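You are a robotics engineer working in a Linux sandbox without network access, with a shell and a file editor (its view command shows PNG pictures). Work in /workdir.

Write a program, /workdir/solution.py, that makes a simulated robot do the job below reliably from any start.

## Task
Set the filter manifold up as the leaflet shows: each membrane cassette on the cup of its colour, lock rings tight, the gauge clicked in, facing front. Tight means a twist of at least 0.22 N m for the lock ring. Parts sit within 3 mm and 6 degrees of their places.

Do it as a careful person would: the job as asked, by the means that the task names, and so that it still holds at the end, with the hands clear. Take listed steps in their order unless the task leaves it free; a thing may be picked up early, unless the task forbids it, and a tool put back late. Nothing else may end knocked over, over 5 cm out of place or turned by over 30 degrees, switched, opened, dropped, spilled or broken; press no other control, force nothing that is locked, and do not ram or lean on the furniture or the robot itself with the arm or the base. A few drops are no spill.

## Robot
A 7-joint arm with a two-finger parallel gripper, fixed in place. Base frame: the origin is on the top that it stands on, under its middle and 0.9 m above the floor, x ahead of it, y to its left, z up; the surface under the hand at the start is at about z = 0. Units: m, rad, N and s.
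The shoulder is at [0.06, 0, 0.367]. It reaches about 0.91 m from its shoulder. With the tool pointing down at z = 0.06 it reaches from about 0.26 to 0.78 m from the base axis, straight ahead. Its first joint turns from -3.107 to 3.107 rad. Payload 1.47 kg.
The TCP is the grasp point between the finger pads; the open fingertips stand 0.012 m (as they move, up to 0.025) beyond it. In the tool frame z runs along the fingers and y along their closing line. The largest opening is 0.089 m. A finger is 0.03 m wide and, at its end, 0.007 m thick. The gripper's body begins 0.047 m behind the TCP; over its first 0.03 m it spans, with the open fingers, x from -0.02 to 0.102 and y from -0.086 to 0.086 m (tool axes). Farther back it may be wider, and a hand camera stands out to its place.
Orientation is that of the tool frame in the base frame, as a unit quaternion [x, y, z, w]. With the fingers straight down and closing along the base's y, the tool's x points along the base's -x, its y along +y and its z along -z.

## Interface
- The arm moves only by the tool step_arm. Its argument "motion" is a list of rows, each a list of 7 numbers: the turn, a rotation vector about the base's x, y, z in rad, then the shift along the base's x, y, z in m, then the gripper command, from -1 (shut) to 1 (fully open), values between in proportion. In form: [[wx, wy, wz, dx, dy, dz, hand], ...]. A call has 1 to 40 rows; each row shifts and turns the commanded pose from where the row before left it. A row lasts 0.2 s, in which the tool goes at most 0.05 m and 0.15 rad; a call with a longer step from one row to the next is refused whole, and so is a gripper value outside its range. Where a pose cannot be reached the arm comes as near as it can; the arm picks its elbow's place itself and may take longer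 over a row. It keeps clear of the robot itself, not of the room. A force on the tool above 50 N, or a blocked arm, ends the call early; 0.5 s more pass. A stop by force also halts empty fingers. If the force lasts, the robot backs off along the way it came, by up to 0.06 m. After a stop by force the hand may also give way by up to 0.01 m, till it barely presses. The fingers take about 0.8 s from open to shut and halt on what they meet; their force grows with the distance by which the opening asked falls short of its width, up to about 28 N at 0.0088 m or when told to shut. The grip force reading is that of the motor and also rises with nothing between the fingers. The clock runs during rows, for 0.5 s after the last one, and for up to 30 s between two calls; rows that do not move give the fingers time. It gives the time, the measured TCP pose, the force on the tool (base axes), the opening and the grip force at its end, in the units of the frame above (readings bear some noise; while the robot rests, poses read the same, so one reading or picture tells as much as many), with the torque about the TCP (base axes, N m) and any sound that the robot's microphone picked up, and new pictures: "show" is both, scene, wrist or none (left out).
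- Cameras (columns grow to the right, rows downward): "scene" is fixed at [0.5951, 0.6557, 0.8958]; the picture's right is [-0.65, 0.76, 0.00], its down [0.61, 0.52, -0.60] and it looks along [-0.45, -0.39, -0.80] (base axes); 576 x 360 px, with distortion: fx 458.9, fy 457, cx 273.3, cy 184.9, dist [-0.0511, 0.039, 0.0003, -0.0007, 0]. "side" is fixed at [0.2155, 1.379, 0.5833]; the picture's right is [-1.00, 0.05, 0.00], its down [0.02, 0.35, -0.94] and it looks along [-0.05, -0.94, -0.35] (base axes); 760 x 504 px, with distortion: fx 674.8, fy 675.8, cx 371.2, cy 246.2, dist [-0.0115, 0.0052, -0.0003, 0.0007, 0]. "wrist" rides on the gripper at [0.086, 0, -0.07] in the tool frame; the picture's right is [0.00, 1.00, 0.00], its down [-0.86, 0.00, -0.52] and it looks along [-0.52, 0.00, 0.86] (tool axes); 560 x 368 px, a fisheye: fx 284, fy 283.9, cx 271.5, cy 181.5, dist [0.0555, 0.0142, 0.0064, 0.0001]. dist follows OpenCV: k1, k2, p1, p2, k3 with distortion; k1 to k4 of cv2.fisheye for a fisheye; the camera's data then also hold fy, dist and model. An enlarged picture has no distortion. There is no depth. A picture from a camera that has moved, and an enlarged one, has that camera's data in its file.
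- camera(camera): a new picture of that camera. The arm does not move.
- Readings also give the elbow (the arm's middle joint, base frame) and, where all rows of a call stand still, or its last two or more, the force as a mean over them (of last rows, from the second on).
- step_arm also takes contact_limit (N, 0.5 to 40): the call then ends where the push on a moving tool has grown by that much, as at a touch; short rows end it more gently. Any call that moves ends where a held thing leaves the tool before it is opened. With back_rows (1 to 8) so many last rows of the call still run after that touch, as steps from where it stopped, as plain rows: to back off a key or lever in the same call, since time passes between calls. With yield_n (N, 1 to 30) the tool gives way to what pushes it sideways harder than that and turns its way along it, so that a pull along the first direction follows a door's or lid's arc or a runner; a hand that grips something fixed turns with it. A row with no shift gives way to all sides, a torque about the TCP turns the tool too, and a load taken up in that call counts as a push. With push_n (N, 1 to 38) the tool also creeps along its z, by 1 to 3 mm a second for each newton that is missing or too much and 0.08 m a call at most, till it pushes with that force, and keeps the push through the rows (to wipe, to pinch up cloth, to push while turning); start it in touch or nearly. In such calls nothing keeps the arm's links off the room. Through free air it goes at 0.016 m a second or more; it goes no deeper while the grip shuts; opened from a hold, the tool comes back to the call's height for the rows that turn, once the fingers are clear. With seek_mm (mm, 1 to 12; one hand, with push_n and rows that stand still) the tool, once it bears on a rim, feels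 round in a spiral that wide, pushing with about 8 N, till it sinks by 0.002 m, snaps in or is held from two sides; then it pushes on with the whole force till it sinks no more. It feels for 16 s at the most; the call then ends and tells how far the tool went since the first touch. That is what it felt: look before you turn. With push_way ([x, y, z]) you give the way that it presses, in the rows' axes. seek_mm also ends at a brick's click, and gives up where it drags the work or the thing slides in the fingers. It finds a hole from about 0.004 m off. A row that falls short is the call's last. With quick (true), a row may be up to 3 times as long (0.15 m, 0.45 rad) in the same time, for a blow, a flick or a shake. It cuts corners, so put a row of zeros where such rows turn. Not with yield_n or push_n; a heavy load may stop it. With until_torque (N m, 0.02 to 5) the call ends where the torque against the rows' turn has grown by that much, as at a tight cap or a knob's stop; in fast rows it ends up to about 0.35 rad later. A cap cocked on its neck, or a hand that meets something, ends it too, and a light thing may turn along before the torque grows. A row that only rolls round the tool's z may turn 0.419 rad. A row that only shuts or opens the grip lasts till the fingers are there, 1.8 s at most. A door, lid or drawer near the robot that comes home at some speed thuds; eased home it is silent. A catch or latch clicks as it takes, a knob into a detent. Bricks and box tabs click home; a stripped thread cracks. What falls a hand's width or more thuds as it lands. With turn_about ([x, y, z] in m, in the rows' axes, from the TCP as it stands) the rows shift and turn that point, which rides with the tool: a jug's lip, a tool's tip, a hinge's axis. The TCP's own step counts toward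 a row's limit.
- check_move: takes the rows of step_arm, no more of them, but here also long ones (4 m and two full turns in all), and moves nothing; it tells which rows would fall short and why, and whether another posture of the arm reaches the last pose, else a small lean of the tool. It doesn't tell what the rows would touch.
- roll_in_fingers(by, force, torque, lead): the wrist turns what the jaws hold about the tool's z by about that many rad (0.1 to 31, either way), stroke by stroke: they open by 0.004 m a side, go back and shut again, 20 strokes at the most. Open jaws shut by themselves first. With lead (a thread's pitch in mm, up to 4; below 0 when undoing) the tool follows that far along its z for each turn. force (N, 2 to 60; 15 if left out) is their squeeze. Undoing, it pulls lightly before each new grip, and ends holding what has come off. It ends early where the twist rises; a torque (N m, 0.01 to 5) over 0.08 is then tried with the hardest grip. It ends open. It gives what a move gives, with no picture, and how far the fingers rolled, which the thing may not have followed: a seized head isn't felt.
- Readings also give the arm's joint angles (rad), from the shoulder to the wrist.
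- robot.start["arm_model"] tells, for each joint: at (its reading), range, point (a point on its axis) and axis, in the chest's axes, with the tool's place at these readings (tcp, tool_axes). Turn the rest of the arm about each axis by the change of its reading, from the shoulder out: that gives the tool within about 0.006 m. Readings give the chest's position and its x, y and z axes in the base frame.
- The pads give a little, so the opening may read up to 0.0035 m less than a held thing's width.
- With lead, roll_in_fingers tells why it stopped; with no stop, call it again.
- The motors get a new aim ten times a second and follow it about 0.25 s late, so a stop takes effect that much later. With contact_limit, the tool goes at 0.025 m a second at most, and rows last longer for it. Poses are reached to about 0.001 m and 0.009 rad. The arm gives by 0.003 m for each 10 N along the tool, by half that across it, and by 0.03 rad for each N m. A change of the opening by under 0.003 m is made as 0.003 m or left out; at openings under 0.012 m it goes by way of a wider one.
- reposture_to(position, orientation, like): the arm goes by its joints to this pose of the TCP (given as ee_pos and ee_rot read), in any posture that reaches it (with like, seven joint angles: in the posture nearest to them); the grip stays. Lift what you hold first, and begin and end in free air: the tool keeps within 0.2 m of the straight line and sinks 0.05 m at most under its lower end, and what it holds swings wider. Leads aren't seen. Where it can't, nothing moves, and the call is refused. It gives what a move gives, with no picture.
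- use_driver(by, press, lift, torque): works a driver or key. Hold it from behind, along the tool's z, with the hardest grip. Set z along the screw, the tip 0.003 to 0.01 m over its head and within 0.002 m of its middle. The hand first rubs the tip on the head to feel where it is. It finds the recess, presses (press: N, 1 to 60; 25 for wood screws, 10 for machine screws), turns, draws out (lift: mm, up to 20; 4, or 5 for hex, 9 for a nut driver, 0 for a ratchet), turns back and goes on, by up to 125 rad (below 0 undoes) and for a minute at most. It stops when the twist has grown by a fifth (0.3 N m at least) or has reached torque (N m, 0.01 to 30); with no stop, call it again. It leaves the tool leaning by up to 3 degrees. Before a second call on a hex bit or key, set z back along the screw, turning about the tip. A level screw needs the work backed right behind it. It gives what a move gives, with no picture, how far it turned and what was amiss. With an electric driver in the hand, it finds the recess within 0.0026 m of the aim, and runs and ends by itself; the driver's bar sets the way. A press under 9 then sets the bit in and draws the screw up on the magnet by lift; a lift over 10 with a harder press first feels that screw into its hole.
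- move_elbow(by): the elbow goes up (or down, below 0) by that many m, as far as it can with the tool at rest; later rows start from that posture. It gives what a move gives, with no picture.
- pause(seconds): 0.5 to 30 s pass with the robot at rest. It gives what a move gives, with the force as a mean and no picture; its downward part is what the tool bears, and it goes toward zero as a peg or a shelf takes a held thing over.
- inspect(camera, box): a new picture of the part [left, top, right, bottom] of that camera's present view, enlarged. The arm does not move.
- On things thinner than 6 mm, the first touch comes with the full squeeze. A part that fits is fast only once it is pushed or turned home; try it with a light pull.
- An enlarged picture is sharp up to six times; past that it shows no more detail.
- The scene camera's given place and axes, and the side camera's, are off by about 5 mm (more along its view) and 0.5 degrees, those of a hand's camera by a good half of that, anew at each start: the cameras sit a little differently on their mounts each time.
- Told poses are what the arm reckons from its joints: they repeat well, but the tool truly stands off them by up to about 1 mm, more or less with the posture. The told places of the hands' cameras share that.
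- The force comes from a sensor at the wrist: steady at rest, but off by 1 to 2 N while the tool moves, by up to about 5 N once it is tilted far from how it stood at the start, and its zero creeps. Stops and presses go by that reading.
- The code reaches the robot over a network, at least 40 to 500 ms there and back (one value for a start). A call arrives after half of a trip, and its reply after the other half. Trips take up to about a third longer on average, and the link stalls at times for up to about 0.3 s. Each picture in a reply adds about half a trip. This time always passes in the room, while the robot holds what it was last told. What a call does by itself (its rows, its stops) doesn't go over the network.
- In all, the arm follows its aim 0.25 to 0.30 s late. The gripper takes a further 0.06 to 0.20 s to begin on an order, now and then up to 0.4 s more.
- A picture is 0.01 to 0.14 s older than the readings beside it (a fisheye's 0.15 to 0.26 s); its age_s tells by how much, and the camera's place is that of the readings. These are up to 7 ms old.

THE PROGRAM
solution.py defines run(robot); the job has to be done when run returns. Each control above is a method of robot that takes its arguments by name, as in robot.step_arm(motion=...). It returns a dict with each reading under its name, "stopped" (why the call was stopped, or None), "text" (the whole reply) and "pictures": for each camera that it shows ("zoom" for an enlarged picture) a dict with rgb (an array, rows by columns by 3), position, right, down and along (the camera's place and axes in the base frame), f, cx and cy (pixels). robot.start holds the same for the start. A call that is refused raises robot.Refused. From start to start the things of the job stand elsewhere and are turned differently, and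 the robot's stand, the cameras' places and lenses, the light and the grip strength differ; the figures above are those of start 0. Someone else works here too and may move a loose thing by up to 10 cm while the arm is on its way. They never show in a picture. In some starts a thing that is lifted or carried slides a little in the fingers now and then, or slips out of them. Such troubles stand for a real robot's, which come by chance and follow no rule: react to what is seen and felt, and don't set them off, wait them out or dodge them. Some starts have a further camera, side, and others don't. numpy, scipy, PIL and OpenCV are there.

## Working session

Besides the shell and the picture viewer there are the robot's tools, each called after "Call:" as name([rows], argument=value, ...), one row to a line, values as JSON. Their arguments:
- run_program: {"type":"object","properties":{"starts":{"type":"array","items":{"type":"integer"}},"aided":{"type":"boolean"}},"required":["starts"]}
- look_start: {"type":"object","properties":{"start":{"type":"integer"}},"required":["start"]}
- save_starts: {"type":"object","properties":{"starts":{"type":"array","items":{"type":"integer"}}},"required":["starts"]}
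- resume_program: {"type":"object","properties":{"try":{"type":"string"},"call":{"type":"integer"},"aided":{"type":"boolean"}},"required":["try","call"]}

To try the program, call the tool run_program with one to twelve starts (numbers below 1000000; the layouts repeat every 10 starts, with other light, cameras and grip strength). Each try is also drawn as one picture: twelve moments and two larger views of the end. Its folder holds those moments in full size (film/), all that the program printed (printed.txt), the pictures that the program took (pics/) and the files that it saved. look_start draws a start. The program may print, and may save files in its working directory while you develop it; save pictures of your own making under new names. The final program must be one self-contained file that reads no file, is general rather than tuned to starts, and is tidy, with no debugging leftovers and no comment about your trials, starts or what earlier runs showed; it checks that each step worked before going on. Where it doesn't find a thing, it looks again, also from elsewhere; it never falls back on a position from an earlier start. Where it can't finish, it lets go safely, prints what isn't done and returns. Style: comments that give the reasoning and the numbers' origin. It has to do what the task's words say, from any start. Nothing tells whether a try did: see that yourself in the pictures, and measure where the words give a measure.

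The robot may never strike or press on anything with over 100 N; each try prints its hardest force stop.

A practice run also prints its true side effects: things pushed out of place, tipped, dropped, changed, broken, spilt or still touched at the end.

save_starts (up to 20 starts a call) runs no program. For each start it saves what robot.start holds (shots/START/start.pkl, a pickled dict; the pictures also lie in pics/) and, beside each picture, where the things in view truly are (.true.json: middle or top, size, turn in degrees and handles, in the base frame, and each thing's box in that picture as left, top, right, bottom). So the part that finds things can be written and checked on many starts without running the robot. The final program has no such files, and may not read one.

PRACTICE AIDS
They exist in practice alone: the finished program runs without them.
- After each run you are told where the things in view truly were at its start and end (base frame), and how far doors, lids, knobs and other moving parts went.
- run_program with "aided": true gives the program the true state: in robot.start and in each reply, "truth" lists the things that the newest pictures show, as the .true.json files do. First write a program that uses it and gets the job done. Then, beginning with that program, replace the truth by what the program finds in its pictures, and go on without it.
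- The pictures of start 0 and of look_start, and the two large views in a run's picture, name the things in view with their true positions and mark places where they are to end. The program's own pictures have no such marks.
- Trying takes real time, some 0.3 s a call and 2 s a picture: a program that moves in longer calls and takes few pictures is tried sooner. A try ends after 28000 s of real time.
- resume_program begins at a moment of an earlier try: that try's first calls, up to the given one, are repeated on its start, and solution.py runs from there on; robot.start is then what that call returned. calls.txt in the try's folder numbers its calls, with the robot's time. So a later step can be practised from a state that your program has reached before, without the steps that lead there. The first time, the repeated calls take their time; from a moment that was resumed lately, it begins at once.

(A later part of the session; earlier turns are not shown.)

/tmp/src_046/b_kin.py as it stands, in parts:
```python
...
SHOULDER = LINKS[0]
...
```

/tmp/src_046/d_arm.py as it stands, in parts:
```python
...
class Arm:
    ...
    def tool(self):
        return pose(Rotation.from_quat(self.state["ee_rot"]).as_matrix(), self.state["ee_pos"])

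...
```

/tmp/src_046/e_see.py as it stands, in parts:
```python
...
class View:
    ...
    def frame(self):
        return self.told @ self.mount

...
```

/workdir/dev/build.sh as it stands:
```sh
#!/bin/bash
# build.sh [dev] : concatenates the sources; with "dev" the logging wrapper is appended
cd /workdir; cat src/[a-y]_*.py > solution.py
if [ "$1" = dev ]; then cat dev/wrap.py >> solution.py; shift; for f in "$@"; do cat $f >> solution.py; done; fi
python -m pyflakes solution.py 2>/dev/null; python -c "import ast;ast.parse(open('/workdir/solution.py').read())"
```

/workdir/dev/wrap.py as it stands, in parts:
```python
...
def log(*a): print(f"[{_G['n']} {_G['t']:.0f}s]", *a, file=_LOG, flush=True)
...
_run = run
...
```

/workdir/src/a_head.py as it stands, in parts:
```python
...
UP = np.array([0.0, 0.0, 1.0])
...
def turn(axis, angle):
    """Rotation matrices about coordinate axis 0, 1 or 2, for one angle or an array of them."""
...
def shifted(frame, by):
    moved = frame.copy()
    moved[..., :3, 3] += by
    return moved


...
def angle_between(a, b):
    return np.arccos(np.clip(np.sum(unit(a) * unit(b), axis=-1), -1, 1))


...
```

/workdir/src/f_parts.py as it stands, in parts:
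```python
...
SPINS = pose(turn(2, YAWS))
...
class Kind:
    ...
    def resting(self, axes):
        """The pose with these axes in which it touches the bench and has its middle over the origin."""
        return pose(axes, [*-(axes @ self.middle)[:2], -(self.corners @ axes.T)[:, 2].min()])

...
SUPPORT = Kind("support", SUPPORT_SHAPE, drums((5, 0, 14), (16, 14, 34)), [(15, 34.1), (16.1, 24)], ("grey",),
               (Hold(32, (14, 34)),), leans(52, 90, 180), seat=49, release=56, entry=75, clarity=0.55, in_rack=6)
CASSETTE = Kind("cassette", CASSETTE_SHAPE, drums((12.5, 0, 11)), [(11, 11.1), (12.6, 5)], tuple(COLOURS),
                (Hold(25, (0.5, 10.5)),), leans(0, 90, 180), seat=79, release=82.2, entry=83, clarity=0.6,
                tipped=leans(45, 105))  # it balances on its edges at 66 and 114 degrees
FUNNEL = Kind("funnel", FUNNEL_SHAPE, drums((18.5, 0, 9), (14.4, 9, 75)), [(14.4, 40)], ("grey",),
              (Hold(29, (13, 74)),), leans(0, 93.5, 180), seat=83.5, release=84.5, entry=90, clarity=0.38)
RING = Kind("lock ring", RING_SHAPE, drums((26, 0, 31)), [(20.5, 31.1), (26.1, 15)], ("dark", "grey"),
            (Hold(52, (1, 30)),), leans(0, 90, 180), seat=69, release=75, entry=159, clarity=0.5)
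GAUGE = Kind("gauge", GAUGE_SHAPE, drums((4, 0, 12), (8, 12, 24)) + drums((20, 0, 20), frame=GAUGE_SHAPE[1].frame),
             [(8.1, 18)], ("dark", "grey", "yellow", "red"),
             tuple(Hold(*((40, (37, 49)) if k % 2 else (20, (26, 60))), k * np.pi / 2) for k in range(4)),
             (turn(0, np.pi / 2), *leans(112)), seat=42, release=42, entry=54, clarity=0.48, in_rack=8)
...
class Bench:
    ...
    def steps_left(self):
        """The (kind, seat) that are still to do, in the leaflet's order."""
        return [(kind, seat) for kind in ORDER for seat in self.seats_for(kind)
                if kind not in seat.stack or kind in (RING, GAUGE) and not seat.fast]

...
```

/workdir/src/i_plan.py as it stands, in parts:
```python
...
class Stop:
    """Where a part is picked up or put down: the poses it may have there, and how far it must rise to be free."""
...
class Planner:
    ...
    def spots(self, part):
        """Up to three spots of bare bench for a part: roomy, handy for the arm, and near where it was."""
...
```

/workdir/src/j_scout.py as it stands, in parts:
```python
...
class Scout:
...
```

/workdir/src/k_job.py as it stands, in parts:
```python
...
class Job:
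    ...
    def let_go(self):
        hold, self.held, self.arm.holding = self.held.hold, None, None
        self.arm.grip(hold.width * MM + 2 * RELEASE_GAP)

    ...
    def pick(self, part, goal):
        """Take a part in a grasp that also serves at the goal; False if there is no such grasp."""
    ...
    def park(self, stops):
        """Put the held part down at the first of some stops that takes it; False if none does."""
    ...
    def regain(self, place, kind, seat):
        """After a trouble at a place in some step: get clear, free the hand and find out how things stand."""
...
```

```bash
cd /workdir; grep -v "   fit \|NONE park" runs/047_start56/log.txt | cut -c1-190 | head -90
```

```text
[1 0s] === fit cassette yellow
[1 0s] transfer cassette NONE seat (1s)
[1 0s] transfer cassette lean 135 width 25 cost 3.9 park [ 24.7 450.   19.9] (1s)
[5 521s] travel True dev 0.01 (0s)
[7 522s] PRINT cassette (yellow): the part is not seen where it was
[7 522s] === regain [328.1 142.9 120.2]
[12 529s] look_on blue cassette sits True cassette blue mid [241.7 166.9  84.5] tilt 0.1 cassette err [-0.3 -0.1 -0.5] truetilt 0 local [-0.1  0.  79. ] (0s)
[16 532s] look_on yellow support sits True support grey mid [229.9  77.2  65.4] tilt 0.4 support err [-1.1 -0.8 -0.6] truetilt 0 local [ 0.3 -0.6 48.5] (0s)
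[31 554s] circle [328.1 142.9 120.2] views [6, 7, 8, 9] (2s)
[31 554s] candidates cassette spots 75 [[175.0, 96.0, 6.0, 180], [185.0, 92.0, 12.0, 90], [159.0, 96.0, 12.0, 90], [201.0, -148.0, 12.0, 90]] (19s)
[40 589s]    locate_fallen [10, 11] q 0.95 at [175.7  95.3  -0.1] tilt 0.1 cassette err [-0.3  0.3 -0.6] truetilt 0 (4s)
[40 589s] confirm cassette yellow mid [175.7  95.3   5.4] tilt 0.1 cassette err [-0.3  0.3 -0.6] truetilt 0 (6s)
[40 589s] take_stock missing [0, 0, 0, 0, 0] leaflets 2 (25s)
[40 589s] === fit cassette yellow
[40 589s] transfer cassette lean 15 width 25 cost 2.0 seat (1s)
[46 608s] travel True dev 0.06 (0s)
[51 615s] go_in short 0.3 F [-0.8, -0.4, -0.5] miss [-0.3  0.1] (0s)
[52 616s] squeeze w 0.0244 F [-0.9, -0.1, -0.3] (0s)
[56 621s]    locate_held [13] q 0.92 moved [ 0.6 -0.   0.1] tilt 0.1 cassette err [-0.7 -0.3 -0.2] truetilt 0 (1s)
[58 623s] travel True dev 0.20 (0s)
[60 624s]    locate_held [14] q 0.96 moved [ 0.1 -0.1 -0.1] tilt 0.1 cassette err [-0.3 -0.3  0.1] truetilt 0 (1s)
[63 628s]    TRUTH yellow membrane cassette [230.  77.  98.] tilt 0 yaw 21.0
[64 630s] go_in short -0.0 F [-0.6, -0.2, 0.0] miss [-0.8 -0.3] (0s)
[66 632s]    TRUTH yellow membrane cassette [230.  77.  85.] tilt 0 yaw 20.0
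[70 636s] look_on yellow cassette sits True cassette yellow mid [230.2  77.4  84. ] tilt 0.4 cassette err [ 0.2  0.4 -1. ] truetilt 0 local [ 0.3 -0.6 78.6] (0s)
[70 636s] === fit cassette red
[70 636s] transfer cassette lean 15 width 25 cost 0.4 seat (2s)
[74 646s] travel True dev 0.24 (0s)
[79 654s] go_in short 0.5 F [-0.6, 0.7, -0.1] miss [0.6 1. ] (0s)
[80 655s] squeeze w 0.0248 F [-0.5, 0.8, 0.2] (0s)
[84 660s]    locate_held [18] q 0.89 moved [ 0.2 -0.6  0.3] tilt 0.3 cassette err [-0.2  0.9  0.3] truetilt 0 (1s)
[87 665s]    TRUTH red membrane cassette [392. 228. 169.] tilt 16 yaw -35.0
[88 665s] REFUSED reposture_to it found no way there; nothing moved ([0.32, -0.12, 0.15, 2.73, -1.43, 0.08, -1.43], [-0.48, -0.06, -0.08, 2.72, -2.83, -0.67, -2.54])
[89 665s] REFUSED reposture_to it found no way there; nothing moved ([0.32, -0.12, 0.15, 2.73, -1.43, 0.08, -1.43], [-0.08, -0.09, 0.03, 2.72, -2.13, -0.3, -1.98])
[91 667s]    TRUTH red membrane cassette [367. 107. 151.] tilt 11 yaw 12.0
[92 669s]    TRUTH red membrane cassette [220. -25. 146.] tilt 0 yaw 54.0
[92 669s] travel True dev 0.25 (0s)
[94 670s]    locate_held [19] q 0.83 moved [-0.1  0.3 -0.1] tilt 0.2 cassette err [ 0.1 -0.6 -0.1] truetilt 0 (1s)
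[97 674s]    TRUTH red membrane cassette [220. -13.  97.] tilt 0 yaw 54.0
[98 675s] go_in short 0.1 F [-0.9, -0.2, 0.1] miss [ 0.3 -0.1] (0s)
[100 677s]    TRUTH red membrane cassette [220. -12.  85.] tilt 0 yaw 54.0
[104 681s] look_on red cassette sits True cassette red mid [220.  -12.7  84.3] tilt 0.0 cassette err [-0.  -0.7 -0.7] truetilt 0 local [-0.   0.4 78.8] (0s)
[104 681s] === fit funnel blue
[104 681s] transfer funnel lean 15 width 29 cost 0.3 seat (3s)
[110 695s] travel True dev 0.01 (1s)
[115 702s] go_in short -0.3 F [-1.3, 0.7, 0.1] miss [0.5 0.5] (0s)
[116 703s] squeeze w 0.0288 F [-1.4, 0.6, 0.0] (0s)
[120 707s]    locate_held [23] q 0.56 moved [-0.1 -1.   0.4] tilt 1.0 funnel err [0.2 1.  0.2] truetilt 0 (1s)
[124 714s]    TRUTH filter funnel [251. 174. 180.] tilt 1 yaw -116.0
[124 714s] travel True dev 0.13 (0s)
[126 715s]    locate_held [24] q 0.58 moved [-0.1 -0.1 -0. ] tilt 0.3 funnel err [ 0.9  0.4 -0.3] truetilt 1 (1s)
[130 722s] go_in short 0.6 F [-1.0, 0.0, 2.9] miss [ 1. -0.] (0s)
[132 724s]    TRUTH filter funnel [243. 168. 121.] tilt 0 yaw -116.0
[136 728s] look_on blue funnel sits True funnel grey mid [242.6 167.3 120.7] tilt 0.2 funnel err [-0.4 -0.7 -0.3] truetilt 0 local [-0.4  0.7 83.3] (0s)
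[136 728s] === fit funnel yellow
[136 728s] transfer funnel lean 15 width 29 cost 0.2 seat (6s)
[139 739s] travel True dev 0.01 (0s)
[144 745s] go_in short 0.0 F [-0.7, 0.5, 0.0] miss [-0.5 -0.4] (0s)
[145 746s] squeeze w 0.0288 F [-0.7, 1.1, 1.0] (0s)
[149 751s]    locate_held [28] q 0.57 moved [-0.1 -0.5 -0.1] tilt 0.9 funnel err [0.7 0.5 0.1] truetilt 0 (1s)
[151 758s]    TRUTH filter funnel [302. 333. 406.] tilt 30 yaw -89.0
[152 762s]    TRUTH filter funnel [492. 272. 406.] tilt 44 yaw 20.0
[153 762s] REFUSED reposture_to it found no way there; nothing moved ([0.41, -0.34, 0.05, 2.47, -1.41, 0.09, -1.17], [-0.18, -0.22, 0.15, 2.65, -2.79, -0.86, -2.26])
[154 762s] REFUSED reposture_to it found no way there; nothing moved ([0.41, -0.34, 0.05, 2.47, -1.41, 0.09, -1.17], [0.11, -0.28, 0.1, 2.56, -2.1, -0.38, -1.71])
[156 764s]    TRUTH filter funnel [406. 214. 292.] tilt 27 yaw 85.0
[157 766s]    TRUTH filter funnel [235.  67. 221.] tilt 1 yaw 137.0
[159 767s] travel True dev 0.06 (1s)
[161 768s]    locate_held [29] q 0.57 moved [ 0.1  0.1 -0.3] tilt 0.1 funnel err [ 0.4 -1.  -0.1] truetilt 1 (2s)
[165 775s] go_in short 0.7 F [-1.0, 0.2, -0.4] miss [0.1 0.2] (0s)
[167 777s]    TRUTH filter funnel [231.  78. 121.] tilt 0 yaw 137.0
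[171 781s] look_on yellow funnel sits True funnel grey mid [230.2  77.4 121.1] tilt 0.4 funnel err [-0.8 -0.6  0.1] truetilt 0 local [-0.  -0.  83.7] (1s)
[171 781s] === fit funnel red
[171 781s] transfer funnel lean 15 width 29 cost 0.3 seat (5s)
[176 796s] travel True dev 0.06 (0s)
[181 802s] go_in short -0.4 F [-0.6, 0.9, 0.3] miss [ 0.5 -0.1] (0s)
[182 804s] squeeze w 0.0288 F [-0.6, 1.0, 0.6] (0s)
[186 808s]    locate_held [33] q 0.51 moved [ -0.1  -0.2 -19.9] tilt 0.3 funnel err [0.2 0.8 0.2] truetilt 0 (1s)
[189 815s]    TRUTH filter funnel [414. -58. 253.] tilt 15 yaw -36.0
[191 821s]    TRUTH filter funnel [217. -24. 180.] tilt 0 yaw 98.0
[191 821s] travel True dev 0.07 (1s)
[193 822s]    locate_held [34] q 0.50 moved [ 0.  -0.1 -0.2] tilt 0.2 funnel err [ 0.  -0.9  0.6] truetilt 0 (2s)
[196 827s]    TRUTH filter funnel [220. -13. 136.] tilt 0 yaw 98.0
[197 829s] go_in short 0.7 F [-1.2, 0.2, 1.4] miss [-0.1 -0.2] (0s)
[199 831s]    TRUTH filter funnel [220. -13. 121.] tilt 0 yaw 98.0
[203 834s] look_on red funnel sits True funnel grey mid [219.7 -12.8 120.3] tilt 0.1 funnel err [-0.3  0.2 -0.7] truetilt 0 local [ 0.2 -0.4 82.7] (0s)
[203 834s] === fit lock ring blue
[203 834s] transfer lock ring lean 15 width 52 cost 0.3 seat (6s)
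[205 844s]    TRUTH lab balance cord [ 859. -252.  106.] tilt None yaw None
[206 846s] travel True dev 0.01 (0s)
[211 853s] go_in short -0.4 F [-0.5, -0.1, 0.3] miss [-0.1 -0.4] (0s)
```

```bash
cd /workdir; cat > /tmp/xflip.py <<'EOF'
def _put(job, kind, shade, tilt, want):
    for attempt in range(3):
        parts = [p for p in job.bench.loose if p.kind is kind and (shade is None or p.shade == shade)]
        part = min(parts, key=lambda p: (round(p.frame[2, 2], 1), -np.linalg.norm(p.middle - SHOULDER)))
        if np.degrees(angle_between(part.frame[:3, 2], UP)) > want - 10: return
        log('=== put', kind.name, tilt)
        frames = (SPINS @ kind.resting(turn(0 if kind is GAUGE else 1, np.radians(tilt))) @ SPINS[:24:12, None]).reshape(-1, 4, 4)
        try:
            for stop in [Stop(shifted(frames, spot + drop * UP), steady=False) for drop in (0, .005) for spot in job.planner.spots(part)]:
                if job.pick(part, stop):
                    job.park([stop]); break
        except Failed as t:
            log('PUT FAILED', t); place = job.arm.tool[:3, 3]
            if isinstance(t, Slipped): job.let_go()
            job.regain(place, *job.bench.steps_left()[0])
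def experiment(robot):
    _G['cpu'] = 2200; _G['calls'] = 1500
    survey = Scout.survey
    def survey2(scout):
        survey(scout); job = _G['job']
        if job.bench.seats[1].frame[0, 3] > .27 and job.bench.seats[1].frame[1, 3] > .07 and job.bench.seats[1].frame[1, 3] < .09:
            _put(job, CASSETTE, 'red', 80, 90); _put(job, CASSETTE, 'red', 135, 180); _put(job, CASSETTE, 'blue', 80, 90); _put(job, CASSETTE, 'blue', 135, 180)
            _put(job, GAUGE, None, 80, 90)
        else:
            _put(job, SUPPORT, None, 90, 90); _put(job, SUPPORT, None, 150, 180); _put(job, RING, None, 80, 90); _put(job, RING, None, 150, 180); _put(job, FUNNEL, None, 80, 90)
    Scout.survey = survey2; _run(robot)
EOF
dev/build.sh dev /tmp/xflip.py; grep -h "calibrate" runs/046_start5[38]/log.txt | cut -c1-250
```

```text
[75 136s] calibrate 9 mount [-0.3 -2.7 -6.4] [ 0.5 -1.5 -1.1] places [[302.1, 171.4, 60.9], [309.7, 81.6, 60.8], [317.1, -8.1, 60.7], [321.8, -59.6, 46.4]] (0s)
[75 136s] calibrate 16 mount [-0.9 -3.1 -7.4] [-0.2  0.4  0.1] places [[302.4, 171.5, 61.0], [309.9, 81.5, 60.9], [317.4, -8.5, 60.9], [321.8, -60.3, 46.0]] (0s)
```

Call:
run_program(starts=[53,58], aided=true)

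```text
start 53: the program ran to its end; ended at 2599 s after 1202 calls; force stops 0; side effects: none; picture: runs/048_start53/film.png
truly, at the start (base frame, m): filter manifold middle [0.309, 0.091, 0.038], turned -85.0 degrees; filter support middle [0.175, -0.184, 0.023], turned -106.0 degrees; blue membrane cassette middle [0.148, 0.362, 0.006], turned -110.0 degrees; filter funnel middle [0.273, 0.3, 0.038], turned -94.0 degrees; filter support middle [0.158, -0.241, 0.023], turned -106.0 degrees; yellow membrane cassette middle [0.051, 0.405, 0.006], turned -100.0 degrees; filter funnel middle [0.373, 0.315, 0.038], turned -105.0 degrees; filter support middle [0.141, -0.299, 0.023], turned -106.0 degrees; red membrane cassette middle [0.171, 0.256, 0.006], turned -65.0 degrees; filter funnel middle [0.267, 0.452, 0.038], turned -69.0 degrees; lock ring middle [0.333, -0.139, 0.016], turned -94.0 degrees; lock ring middle [0.294, -0.222, 0.016], turned -102.0 degrees; lock ring middle [0.267, -0.332, 0.016], turned -61.0 degrees; vacuum gauge middle [0.124, -0.356, 0.04], turned -106.0 degrees
truly, at the end (base frame, m): filter manifold middle [0.308, 0.091, 0.038], turned -85.0 degrees; filter support middle [0.316, -0.009, 0.066], turned -102.0 degrees; blue membrane cassette middle [0.302, 0.17, 0.084], turned -132.0 degrees; filter funnel middle [0.315, -0.009, 0.121], turned 141.0 degrees; filter support middle [0.309, 0.081, 0.066], turned -12.0 degrees; yellow membrane cassette middle [0.309, 0.081, 0.084], turned 122.0 degrees; filter funnel middle [0.309, 0.081, 0.121], turned -113.0 degrees; filter support middle [0.302, 0.171, 0.066], turned -72.0 degrees; red membrane cassette middle [0.316, -0.009, 0.084], turned -4.0 degrees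; filter funnel middle [0.302, 0.171, 0.121], turned -139.0 degrees; lock ring middle [0.316, -0.009, 0.084], turned -122.0 degrees; lock ring middle [0.309, 0.081, 0.084], turned -27.0 degrees; lock ring middle [0.301, 0.171, 0.084], turned -2.0 degrees; vacuum gauge middle [0.32, -0.06, 0.074], turned -85.0 degrees; filter manifold leaflet middle [0.541, 0.046, 0.133], turned -76.0 degrees; stem holder middle [0.148, -0.27, 0.01], turned -107.0 degrees
The manifold is set up.

start 58: the program ran to its end; ended at 557 s after 309 calls; force stops 0; side effects: pm ring blue is still touched; picture: runs/048_start58/film.png
truly, at the start (base frame, m): filter manifold middle [0.224, -0.21, 0.038], turned -109.0 degrees; filter support middle [0.148, -0.435, 0.023], turned -75.0 degrees; blue membrane cassette middle [0.173, 0.053, 0.006], turned -54.0 degrees; filter funnel middle [0.369, 0.007, 0.038], turned -103.0 degrees; filter support middle [0.164, -0.493, 0.023], turned -75.0 degrees; yellow membrane cassette middle [0.31, 0.105, 0.006], turned -52.0 degrees; filter funnel middle [0.236, 0.089, 0.038], turned -91.0 degrees; filter support middle [0.18, -0.55, 0.023], turned -75.0 degrees; red membrane cassette middle [0.292, 0.028, 0.006], turned -90.0 degrees; filter funnel middle [0.384, 0.166, 0.038], turned -105.0 degrees; lock ring middle [0.383, -0.433, 0.016], turned -79.0 degrees; lock ring middle [0.298, -0.509, 0.016], turned -113.0 degrees; lock ring middle [0.369, -0.654, 0.016], turned -101.0 degrees; vacuum gauge middle [0.196, -0.608, 0.04], turned -75.0 degrees; filter manifold leaflet middle [0.569, -0.326, 0.133], turned -102.0 degrees
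truly, at the end (base frame, m): filter manifold middle [0.224, -0.21, 0.038], turned -109.0 degrees; filter support middle [0.149, -0.435, 0.023], turned -74.0 degrees; blue membrane cassette middle [0.173, 0.053, 0.006], turned -54.0 degrees; filter funnel middle [0.369, 0.007, 0.038], turned -103.0 degrees; filter support middle [0.165, -0.492, 0.023], turned -74.0 degrees; yellow membrane cassette middle [0.31, 0.105, 0.006], turned -52.0 degrees; filter funnel middle [0.236, 0.089, 0.038], turned -91.0 degrees; filter support middle [-0.009, -0.452, 0.016], turned -120.0 degrees; red membrane cassette middle [0.292, 0.028, 0.006], turned -90.0 degrees; filter funnel middle [0.384, 0.166, 0.038], turned -105.0 degrees; lock ring middle [0.022, -0.467, 0.115], turned -121.0 degrees; lock ring middle [0.038, -0.475, 0.029], turned -104.0 degrees; lock ring middle [0.077, -0.505, 0.016], turned -121.0 degrees; vacuum gauge middle [0.197, -0.608, 0.04], turned -74.0 degrees; stem holder middle [0.173, -0.521, 0.01], turned -74.0 degrees
^^^^^^^^^^^^
  File "solution.py", line 2455, in _put
    part = min(parts, key=lambda p: (round(p.frame[2, 2], 1), -np.linalg.norm(p.middle - SHOULDER)))
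ValueError: min() iterable argument is empty
```

```bash
cd /workdir; grep -v "   fit \|NONE park\|travel True\|squeeze" runs/048_start58/log.txt | cut -c1-200 | sed -n '1,200p' | grep -n "" | sed -n '1,4p;28,130p' | cut -d: -f2-
```

```text
[46 50s] sweep 14 (1s)
[71 96s] calibrate 14 mount [0.9 0.3 9.5] [-0.9  3.1  2.1] places [[250.9, -133.6, 61.0], [221.7, -219.1, 61.1], [192.5, -304.7, 61.1], [175.5, -354.2, 45.9]] (0s)
[71 96s] calibrate 14 mount [1.  0.3 9.7] [-1.1  2.7  1.8] places [[250.9, -133.6, 61.0], [221.7, -219.1, 61.1], [192.5, -304.6, 61.1], [175.5, -354.1, 46.0]] (0s)
[71 96s] candidates cassette spots 190 [[295.0, 28.0, 6.0, 0], [310.0, 106.0, 6.0, 0], [175.0, 54.0, 6.0, 0]] (5s)
[157 247s]    TRUTH pen pot [860.  50. 659.] tilt 0 yaw 90.0
[174 264s] sweep 11 (7s)
[174 264s] candidates lock ring spots 249 [[369.0, -654.0, 16.0, 0], [202.0, 383.0, 16.0, 0], [352.0, -617.0, 16.0, 0]] (10s)
[178 296s] confirm lock ring grey mid [ 370.4 -654.3   15.7] tilt 0.2 lock ring err [ 1.4 -0.3 -0.3] truetilt 0 (0s)
[178 296s] take_stock missing [0, 0, 0, 0, 0] leaflets 4 (11s)
[178 296s] === put support 90
[178 296s] transfer support lean 30 width 32 cost 0.5 park [ -27. -450.   16.] (2s)
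[187 320s] go_in short 0.2 F [0.3, 0.4, -0.5] miss [0.5 0.4] (0s)
[192 325s]    locate_held [59] q 0.64 moved [-0.  -0.2  0.2] tilt 0.2 support err [ 0.5 -0.2  0.8] truetilt 0 (1s)
[194 330s]    TRUTH filter support [ 173. -533.  311.] tilt 0 yaw -74.0
[195 332s]    TRUTH filter support [ 176. -489.  212.] tilt 32 yaw -48.0
[196 333s]    TRUTH filter support [  19. -467.  147.] tilt 90 yaw -121.0
[200 336s]    locate_held [60] q 0.59 moved [ 0.   0.  -0.1] tilt 90.1 support err [ 0.6 -1.1 -0. ] truetilt 90 (1s)
[202 341s]    TRUTH filter support [ -11. -449.   35.] tilt 90 yaw -121.0
[203 342s] go_in short -0.3 F [0.0, 0.0, 0.7] miss [ 0.2 -0.5] (0s)
[204 343s]    TRUTH filter support [ -11. -451.   16.] tilt 90 yaw -120.0
[221 366s] circle [ -24.7 -441.5   16. ] views [61, 62, 63, 64] (1s)
[221 366s] candidates support spots 49 [[242.0, -698.0, 14.0, 52], [222.0, -636.0, 16.0, 90], [210.0, -644.0, 16.0, 90], [346.0, -440.0, 14.0, 52]] (21s)
[229 400s]    locate_fallen [65, 66] q 0.02 at [ 250.5 -662.    16. ] tilt 90.2 support err [  78.7 -185.6   -7. ] truetilt 0 (4s)
[229 400s] confirm None (5s)
[235 414s]    locate_fallen [67, 68] q 0.19 at [ 211.3 -622.8   33.8] tilt 179.0 support err [  46.5 -130.6   -6.2] truetilt 0 (5s)
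[235 414s]    locate_askew [67, 68] q 1.00 at [ 196.1 -620.6   15.2] tilt 125.2 support err [  44.4 -124.9  -17.6] truetilt 0 (9s)
[235 414s] confirm support grey mid [ 209.4 -616.9    5.4] tilt 125.2 support err [  44.4 -124.9  -17.6] truetilt 0 (16s)
[235 414s] take_stock missing [0, 0, 0, 0, 0] leaflets 4 (43s)
[235 414s] === put support 150
[235 414s] === put support 150
[235 414s] === put support 150
[235 414s] === put lock ring 80
[235 414s] transfer lock ring lean 15 width 52 cost 0.2 park [ -25.3 -450.    25.6] (2s)
[242 454s] go_in short -0.4 F [-0.1, -0.2, -0.5] miss [0.6 0.7] (0s)
[247 460s]    locate_held [70] q 0.71 moved [-0.2 -0.   1.3] tilt 0.6 lock ring err [ 0.1 -0.   1. ] truetilt 0 (1s)
[251 466s]    TRUTH lock ring [  21. -466.  196.] tilt 80 yaw -117.0
[253 468s]    TRUTH lock ring [  21. -467.  116.] tilt 80 yaw -116.0
[256 470s]    locate_held [71] q 0.80 moved [ 0.  -0.1  0.1] tilt 80.0 lock ring err [ 1.6 -0.7  0.4] truetilt 80 (1s)
[258 476s]    TRUTH lock ring [  -7. -452.   59.] tilt 81 yaw -117.0
[258 476s]    step_arm stop: stopped in row 16: the force on the tool changed by as much  heard None F [-0.2, -0.2, 1.6] z 0.0622
[258 476s] go_in short 30.6 F [-0.2, -0.2, 1.6] miss [ 4.4 -2.9] (0s)
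[259 478s] === put lock ring 80
[259 478s] transfer lock ring lean 15 width 52 cost 0.3 park [ -25.3 -450.    25.6] (2s)
[260 482s]    TRUTH lock ring [  77. -503.   21.] tilt 175 yaw -122.0
[260 482s]    step_arm stop: None heard thud F [-0.4, -0.1, -0.5] z 0.119
[261 484s]    TRUTH lock ring [  73. -502.   16.] tilt 180 yaw -122.0
[268 494s] go_in short 0.2 F [-0.3, -0.3, -0.4] miss [ 0.8 -0.6] (0s)
[273 500s]    locate_held [73] q 0.73 moved [-0.8 -0.1  0. ] tilt 0.2 lock ring err [0.2 0.1 1. ] truetilt 0 (1s)
[276 506s]    TRUTH lock ring [  21. -468.  157.] tilt 80 yaw -124.0
[280 508s]    locate_held [74] q 0.76 moved [ 0.2 -0.1  0.2] tilt 80.0 lock ring err [ 0.5 -0.1  0.7] truetilt 80 (1s)
[282 513s]    step_arm stop: stopped in row 16: the force on the tool changed by as much  heard None F [-0.6, -0.2, -0.3] z 0.0611
[282 513s] go_in short 29.8 F [-0.6, -0.2, -0.3] miss [ 2.5 -2.9] (0s)
[283 516s] === put lock ring 80
[283 516s] transfer lock ring lean 15 width 52 cost 0.3 park [ -25.3 -450.    25.6] (2s)
[284 519s]    TRUTH lock ring [  38. -475.   29.] tilt 134 yaw -104.0
[284 519s]    TRUTH lock ring [  77. -505.   16.] tilt 180 yaw -121.0
[294 534s] go_in short 0.3 F [0.0, -0.2, -0.2] miss [-0.1 -0.6] (0s)
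[299 540s]    locate_held [76] q 0.71 moved [ 0.2 -0.1  0.2] tilt 0.2 lock ring err [ 1.  -0.7  1.3] truetilt 0 (1s)
[301 544s]    TRUTH lock ring [ 371. -436.  326.] tilt 0 yaw -79.0
[303 547s]    TRUTH lock ring [ 200. -463.  193.] tilt 45 yaw -103.0
[306 550s]    locate_held [77] q 0.74 moved [ 0.1 -0.1  0.1] tilt 79.8 lock ring err [ 0.5 -0.4  0.2] truetilt 80 (1s)
[308 555s]    step_arm stop: stopped in row 16: the force on the tool changed by as much  heard None F [-0.3, -0.1, 1.7] z 0.0621
[308 555s] go_in short 29.7 F [-0.3, -0.1, 1.7] miss [ 2.6 -3.2] (0s)
[309 557s] Traceback (most recent call last):
  File "solution.py", line 2410, in run
    try: (globals().get('experiment') or _run)(_Proxy(robot))
         ~~~~~~~~~~~~~~~~~~~~~~~~~~~~~~~~~~~~~^^^^^^^^^^^^^^^
  File "solution.py", line 2477, in experiment
    Scout.survey = survey2; _run(robot)
                            ~~~~^^^^^^^
  File "solution.py", line 2304, in run
    job.work()
    ~~~~~~~~^^
  File "solution.py", line 2269, in work
    self.scout.survey()
    ~~~~~~~~~~~~~~~~~^^
  File "solution.py", line 2476, in survey2
    _put(job, SUPPORT, None, 90, 90); _put(job, SUPPORT, None, 150, 180); _put(job, RING, None, 80, 90); _put(job, RING, None, 150, 180); _put(job, FUNNEL, None, 80, 90)
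                                                                                                         ~~~~^^^^^^^^^^^^^^^^^^^^^^^^^^^
  File "solution.py", line 2455, in _put
    part = min(parts, key=lambda p: (round(p.frame[2, 2], 1), -np.linalg.norm(p.middle - SHOULDER)))
ValueError: min() iterable argument is empty

[309 557s] cpu 214.954655921 real 837.8682069778442
```

View /workdir/runs/048_start58/film.png

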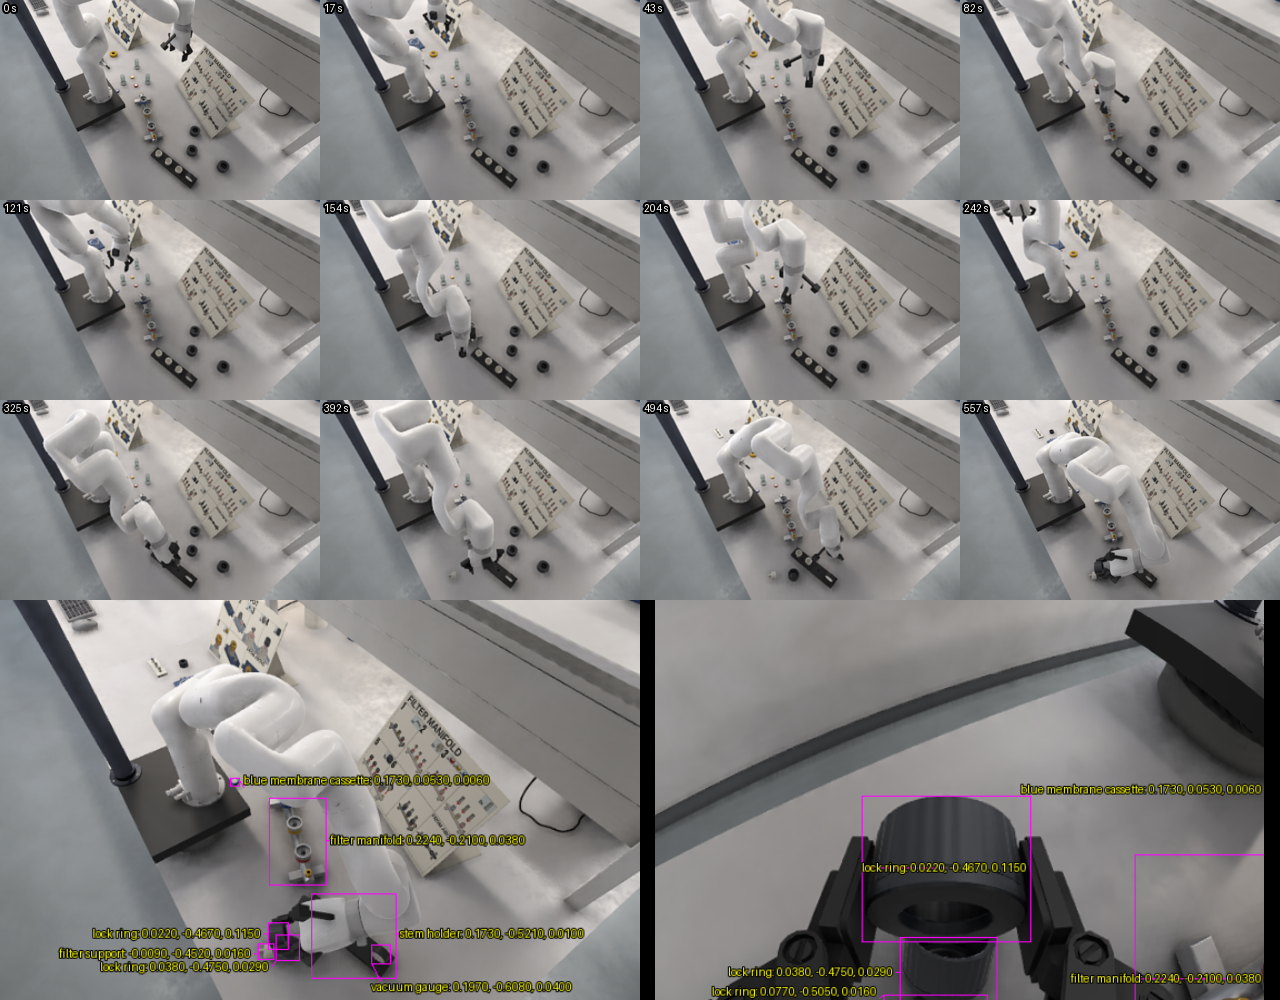

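```bash
cd /workdir; grep "===\|PRINT\|confirm\|transfer.*lean\|TRUTH.*cassette.*tilt [1-9]\|cpu\|stop:" runs/048_start53/log.txt | grep -v "tilt [0-9]* yaw.*XX" | cut -c1-150 | awk 'NR>13' | grep -v "TRUTH.* 1[0-9][0-9]\.\]\|TRUTH.* [2-4][0-9][0-9]\.\]" | head -95
```

```text
[122 244s] === put cassette 80
[122 244s] transfer cassette lean 45 width 25 cost 0.4 park [144.6 470.   17.3] (1s)
[143 294s]    TRUTH red membrane cassette [150. 470.  39.] tilt 82 yaw -9.0
[173 360s] confirm cassette red mid [142.3 485.1   5.6] tilt 0.0 cassette err [-0.7  0.1 -0.4] truetilt 0 (3s)
[173 360s] === put cassette 80
[173 360s] transfer cassette lean 45 width 25 cost 0.4 park [ 84.6 530.   17.3] (1s)
[196 409s]    TRUTH red membrane cassette [ 91. 530.  39.] tilt 85 yaw -91.0
[198 413s]    TRUTH red membrane cassette [115. 527.   6.] tilt 180 yaw -85.0
[225 483s] confirm cassette red mid [115.1 527.8   5.5] tilt 179.8 cassette err [ 0.1  0.8 -0.5] truetilt 180 (5s)
[225 483s] === put cassette 80
[225 483s] transfer cassette lean 45 width 25 cost 0.2 park [-15.4 530.   17.3] (1s)
[245 531s]    TRUTH blue membrane cassette [-10. 531.  38.] tilt 77 yaw 5.0
[269 587s] confirm cassette blue mid [-18.1 518.3   5.8] tilt 0.0 cassette err [-0.1  0.3 -0.2] truetilt 0 (3s)
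[269 587s] === put cassette 80
[269 587s] transfer cassette lean 45 width 25 cost 0.3 park [-15.4 530.   17.3] (1s)
[316 689s] confirm cassette blue mid [-24.5 532.1   5.7] tilt 0.1 cassette err [-0.5  0.1 -0.3] truetilt 0 (4s)
[316 689s] === put cassette 80
[316 689s] transfer cassette lean 45 width 25 cost 0.3 park [-15.4 530.   17.3] (1s)
[342 741s]    TRUTH blue membrane cassette [ 12. 535.   6.] tilt 180 yaw 46.0
[363 792s] confirm cassette blue mid [ 12.4 535.6   5.5] tilt 179.8 cassette err [ 0.4  0.6 -0.5] truetilt 180 (4s)
[363 792s] === put gauge 80
[363 792s] transfer gauge lean 15 width 40 cost 0.4 park [ -30.  -399.     5.9] (2s)
[417 937s] confirm gauge yellow mid [ -28.7 -431.8   10.1] tilt 89.8 gauge err [-0.7  0.2  0.1] truetilt 90 (9s)
[417 937s] === fit support blue
[417 937s] transfer support lean 0 width 32 cost 0.5 seat (1s)
[445 992s] === fit support yellow
[445 992s] transfer support lean 15 width 32 cost 0.3 seat (2s)
[475 1046s] === fit support red
[475 1046s] transfer support lean 15 width 32 cost 0.2 seat (2s)
[504 1095s] === fit cassette blue
[504 1095s] transfer cassette lean 135 width 25 cost 0.3 park [-15.3 530.   19.9] (1s)
[530 1161s]    TRUTH blue membrane cassette [ -7. 530.  13.] tilt 90 yaw -75.0
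[551 1210s] confirm cassette blue mid [ -7.3 530.6  12.6] tilt 89.8 cassette err [-0.3  0.6 -0.4] truetilt 90 (3s)
[551 1210s] transfer cassette lean 75 width 25 cost 0.9 park [-13.9 530.    8.8] (3s)
[571 1257s]    TRUTH blue membrane cassette [-11. 529.  33.] tilt 45 yaw -88.0
[594 1313s] confirm cassette blue mid [ -8.3 530.7   5.7] tilt 0.1 cassette err [-0.3  0.7 -0.3] truetilt 0 (4s)
[594 1313s] transfer cassette lean 0 width 25 cost 0.4 seat (1s)
[622 1364s] === fit cassette yellow
[622 1364s] transfer cassette lean 0 width 25 cost 0.3 seat (1s)
[650 1412s] === fit cassette red
[650 1412s] transfer cassette lean 135 width 25 cost 0.3 park [ 24.7 570.   19.9] (1s)
[674 1471s]    TRUTH red membrane cassette [ 30. 569.  37.] tilt 112 yaw -153.0
[676 1475s]    TRUTH red membrane cassette [ 16. 568.   6.] tilt 180 yaw -177.0
[697 1519s] confirm cassette red mid [ 15.6 567.9   5.4] tilt 179.9 cassette err [-0.4 -0.1 -0.6] truetilt 180 (3s)
[697 1519s] transfer cassette lean 135 width 25 cost 0.3 park [ 24.7 570.   19.9] (1s)
[723 1583s]    TRUTH red membrane cassette [ 33. 574.  12.] tilt 90 yaw 81.0
[744 1631s] confirm cassette red mid [ 32.7 574.8  12.5] tilt 89.9 cassette err [-0.3  0.8  0.5] truetilt 90 (4s)
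[744 1631s] transfer cassette lean 75 width 25 cost 0.6 park [ 26.1 570.    8.8] (2s)
[764 1679s]    TRUTH red membrane cassette [ 31. 569.  33.] tilt 45 yaw 115.0
[787 1729s] confirm cassette red mid [ 35.7 569.1   5.6] tilt 0.0 cassette err [-0.3  0.1 -0.4] truetilt 0 (3s)
[787 1729s] transfer cassette lean 0 width 25 cost 0.3 seat (1s)
[813 1778s] === fit funnel blue
[813 1778s] transfer funnel lean 0 width 29 cost 0.2 seat (1s)
[842 1829s] === fit funnel yellow
[842 1829s] transfer funnel lean 0 width 29 cost 0.1 seat (1s)
[871 1879s] === fit funnel red
[871 1879s] transfer funnel lean 0 width 29 cost 0.1 seat (1s)
[900 1934s] === fit lock ring blue
[900 1934s] transfer lock ring lean 0 width 52 cost 0.2 seat (1s)
[924 1985s]    step_arm stop: stopped in row 32: the force on the tool changed by as much  heard None F [-0.6, 0.3, -2.0] z 0.1143
[970 2103s]    step_arm stop: stopped in row 3: the torque grew by the amount asked; the c heard None F [-1.0, -1.1, 0.3] z 0.1149
[981 2119s] === fit lock ring yellow
[981 2119s] transfer lock ring lean 0 width 52 cost 0.4 seat (2s)
[1004 2168s]    step_arm stop: stopped in row 32: the force on the tool changed by as much  heard None F [-0.2, -1.4, 0.6] z 0.1137
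[1050 2292s]    step_arm stop: stopped in row 3: the torque grew by the amount asked; the c heard None F [-0.6, -0.3, 0.3] z 0.1151
[1061 2306s] === fit lock ring red
[1061 2306s] transfer lock ring lean 15 width 52 cost 0.3 seat (5s)
[1085 2357s]    step_arm stop: stopped in row 32: the force on the tool changed by as much  heard None F [-0.9, -1.7, -2.1] z 0.1163
[1131 2474s]    step_arm stop: stopped in row 3: the torque grew by the amount asked; the c heard None F [0.2, 0.1, -0.2] z 0.1156
[1140 2486s] === fit gauge port
[1140 2486s] transfer gauge lean 30 width 40 cost 0.9 park [ 123.5 -356.3    8. ] (0s)
[1169 2544s] transfer gauge lean 15 width 20 cost 0.2 seat (0s)
[1191 2580s]    step_arm stop: stopped in row 8: the force on the tool changed by as much a heard None F [0.1, -1.1, 0.7] z 0.0923
[1192 2582s]    step_arm stop: stopped in row 3: the force on the tool changed by as much a heard None F [-0.6, -1.4, 3.5] z 0.0923
[1193 2584s]    step_arm stop: stopped in row 7: the force on the tool changed by as much a heard snap F [0.3, -0.6, 0.4] z 0.0909
[1200 2594s] PRINT The manifold is set up.
[1202 2598s] cpu 463.516806458 real 4167.357757091522
```

```bash
cd /workdir; sed -n 80,165p src/g_survey.py; grep -n "^def \|^class " src/e_see.py src/h_eye.py
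```

```text
def clutter(views):
    """How strong the edges are in each cell: under 0.2 on bare bench, over 0.5 on things, NaN if unseen."""
    total, weight = np.zeros(MAP.shape[:2]), np.zeros(MAP.shape[:2])
    for view in views:
        nearness = view.shows(MAP.reshape(-1, 3)).reshape(total.shape) / np.sum((MAP - view.eye) ** 2, -1)
        strength = sample(view.edges(1.4)[0], view.project(MAP))[..., 0]
        total += nearness * np.minimum(np.sqrt(strength) / 0.08, 1)
        weight += nearness
    return np.where(weight > 0, cv2.GaussianBlur(total / np.maximum(weight, 1e-9), (0, 0), 1.5), np.nan)


def busy_spots(cells):
    return SPOTS[(squares(cells) > 0.35).any(1) & (np.linalg.norm(SPOTS[:, :2] - SHOULDER[:2], axis=1) < 0.9)]


def bare_spots(cells, beside):
    """(x, y, 0, room) of spots with over 45 mm of bare bench all round.  The floor looks bare too,
    so they have to be on the same bare stretch as one of the places `beside`."""
    room = cv2.distanceTransform(np.uint8(cells < 0.3), cv2.DIST_L2, 5) * 5 * MM
    stretches = cv2.connectedComponents(np.uint8(room > 0.01))[1]
    near = np.min([np.linalg.norm(MAP - place, axis=-1) for place in beside], 0) < 0.07
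    bare = np.isin(stretches, stretches[near]) & (room > 0.045)
    return np.dstack([MAP * [1, 1, 0], room])[::4, ::4][bare[::4, ::4]]


def shade(views, shape, frame, skin, share=0.25):
    """'red', 'yellow' or 'blue' if more than a share of the skin is coloured; else 'dark' or 'grey'."""
    hue, saturation, brightness = paint(views, shape, frame, skin).T
    coloured = (saturation > 0.27) & (brightness > 0.2)
    if coloured.sum() > share * len(hue):
        return max(COLOURS, key=lambda name: np.cos(np.radians(hue[coloured] - COLOURS[name])).sum())
    return "dark" if len(hue) and np.median(brightness) < 0.3 else "grey"


def best_views(views, point, count):
    seeing = [view for view in views if view.shows(point + grid(0.015, 0.015), 6).mean() > 0.6]
    return sorted(seeing, key=lambda view: view.pixel_size(point))[:count]


def scan(views, shape, middle, rests, spots, suits, most):
    """The best poses of a shape that lies in one of the `rests` at one of the spots and that `suits`."""
    def strongest(found, count):
        kept = []
        for score, frame in sorted(found, key=lambda item: -item[0]):
            apart = [np.linalg.norm(carry(frame - other, [middle, 2 * middle]), axis=1).max() for _, other in kept]
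            if len(kept) < count and score > 0.15 and min(apart, default=1) > 0.015 and suits(frame):
                kept.append((score, frame))
        return kept

    found = []
    for spot in spots:
        near = best_views(views, spot + carry(rests[0], [middle])[0], 3)
        found += [climb(near, shape, shifted(rest, spot), [(28, 4)]) for rest in rests]
    return strongest([climb(views, shape, frame, [(6, 2)]) for _, frame in strongest(found, 2 * most)], most)


def find_manifold(views, spots):
    """The manifold's pose and its cups' colours from barb to port, or None: three coloured bands in a row."""
    def band(frame):  # from above it is a thin sickle, and the camera may still be a few mm off
        return shade(views, CUP_SHAPE, frame, [(21.4, 59), (21.4, 54), (21.4, 49), (25, 49)], share=0.025)

    cups = scan(views, CUP_SHAPE, 0.06 * UP, [pose()], spots, lambda frame: band(frame) in COLOURS, 10)
    rows = []
    for (_, first), (_, second) in permutations(cups, 2):
        span = (second - first)[:3, 3]
        for count in (1, 2):  # the two are neighbours or the two ends
            if abs(np.linalg.norm(span) - count * CUP_SPACING) < 0.012:
                start = pose(turn(2, np.arctan2(span[1], span[0])), first[:3, 3])
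                fits = [climb(views, CUP_SHAPE, shifted(start, i * span / count), [(6, 2)]) for i in range(3)]
                colours = [band(at) for _, at in fits]
                if set(colours) == set(COLOURS):
                    rows.append((sum(score for score, _ in fits), [at[:3, 3] for _, at in fits], colours))
    if not rows:
        return None
    _, places, colours = max(rows, key=lambda row: row[0])
    ways = []
    for step in (1, -1):
        frame = in_line(places[::step])
        port = climb(views, PORT_SHAPE, frame @ pose(place=[PORT_OFFSET, 0, 0]), [(4, 2)])
        brass = shade(views, PORT_SHAPE, port[1], [(7.5, 54.1)]) == "yellow"
        ways.append((port[0] + brass, frame, colours[::step]))
    return max(ways, key=lambda way: way[0])[1:]
src/e_see.py:8:class Lathe:
src/e_see.py:47:def blocks(solid, points, eye):
src/e_see.py:57:def finger_boxes(tool, opening):
src/e_see.py:66:def sample(image, pixels, outside=0):
src/e_see.py:74:class View:
src/e_see.py:176:def match(views, shape, frame, offsets, step, others=()):
src/e_see.py:199:def grid(reach, step, axes=np.eye(3)[:2]):
src/e_see.py:204:def nudged(frame, change):
src/e_see.py:209:def edge_marks(view, shape, frame, reach, others=()):
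src/e_see.py:232:def edge_misses(view, frame, marks):
src/e_see.py:239:def refine(views, shape, frame, spread, others=()):
src/e_see.py:265:def freedom(aside, up, tilt, spin=0.0):
src/e_see.py:271:def climb(views, shape, frame, steps, axes=np.eye(3)[:2], others=()):
src/e_see.py:280:def paint(views, shape, frame, circles, at=None):
src/h_eye.py:6:class Eye:
src/h_eye.py:71:def foremost(tries, count):
src/h_eye.py:76:def turned(kind, frame, axis, angle):
src/h_eye.py:82:def locate(views, kind, frame, reach, others, yaws=(0,)):
src/h_eye.py:95:def likeliest(views, kind, fits, others):
src/h_eye.py:102:def locate_fallen(views, kind, middle, others):
src/h_eye.py:110:def locate_askew(views, kind, middle, others):
src/h_eye.py:128:def locate_held(view, kind, frame, bumped=True):
src/h_eye.py:172:def along_axis(views, shape, frame, heights, others):
src/h_eye.py:183:def locate_seat(view, seat, others):
src/h_eye.py:200:def locate_seated(views, kind, frame, others):
src/h_eye.py:206:def dial_side_up(views, frame):
src/h_eye.py:213:def described(views, kind, frame):
```

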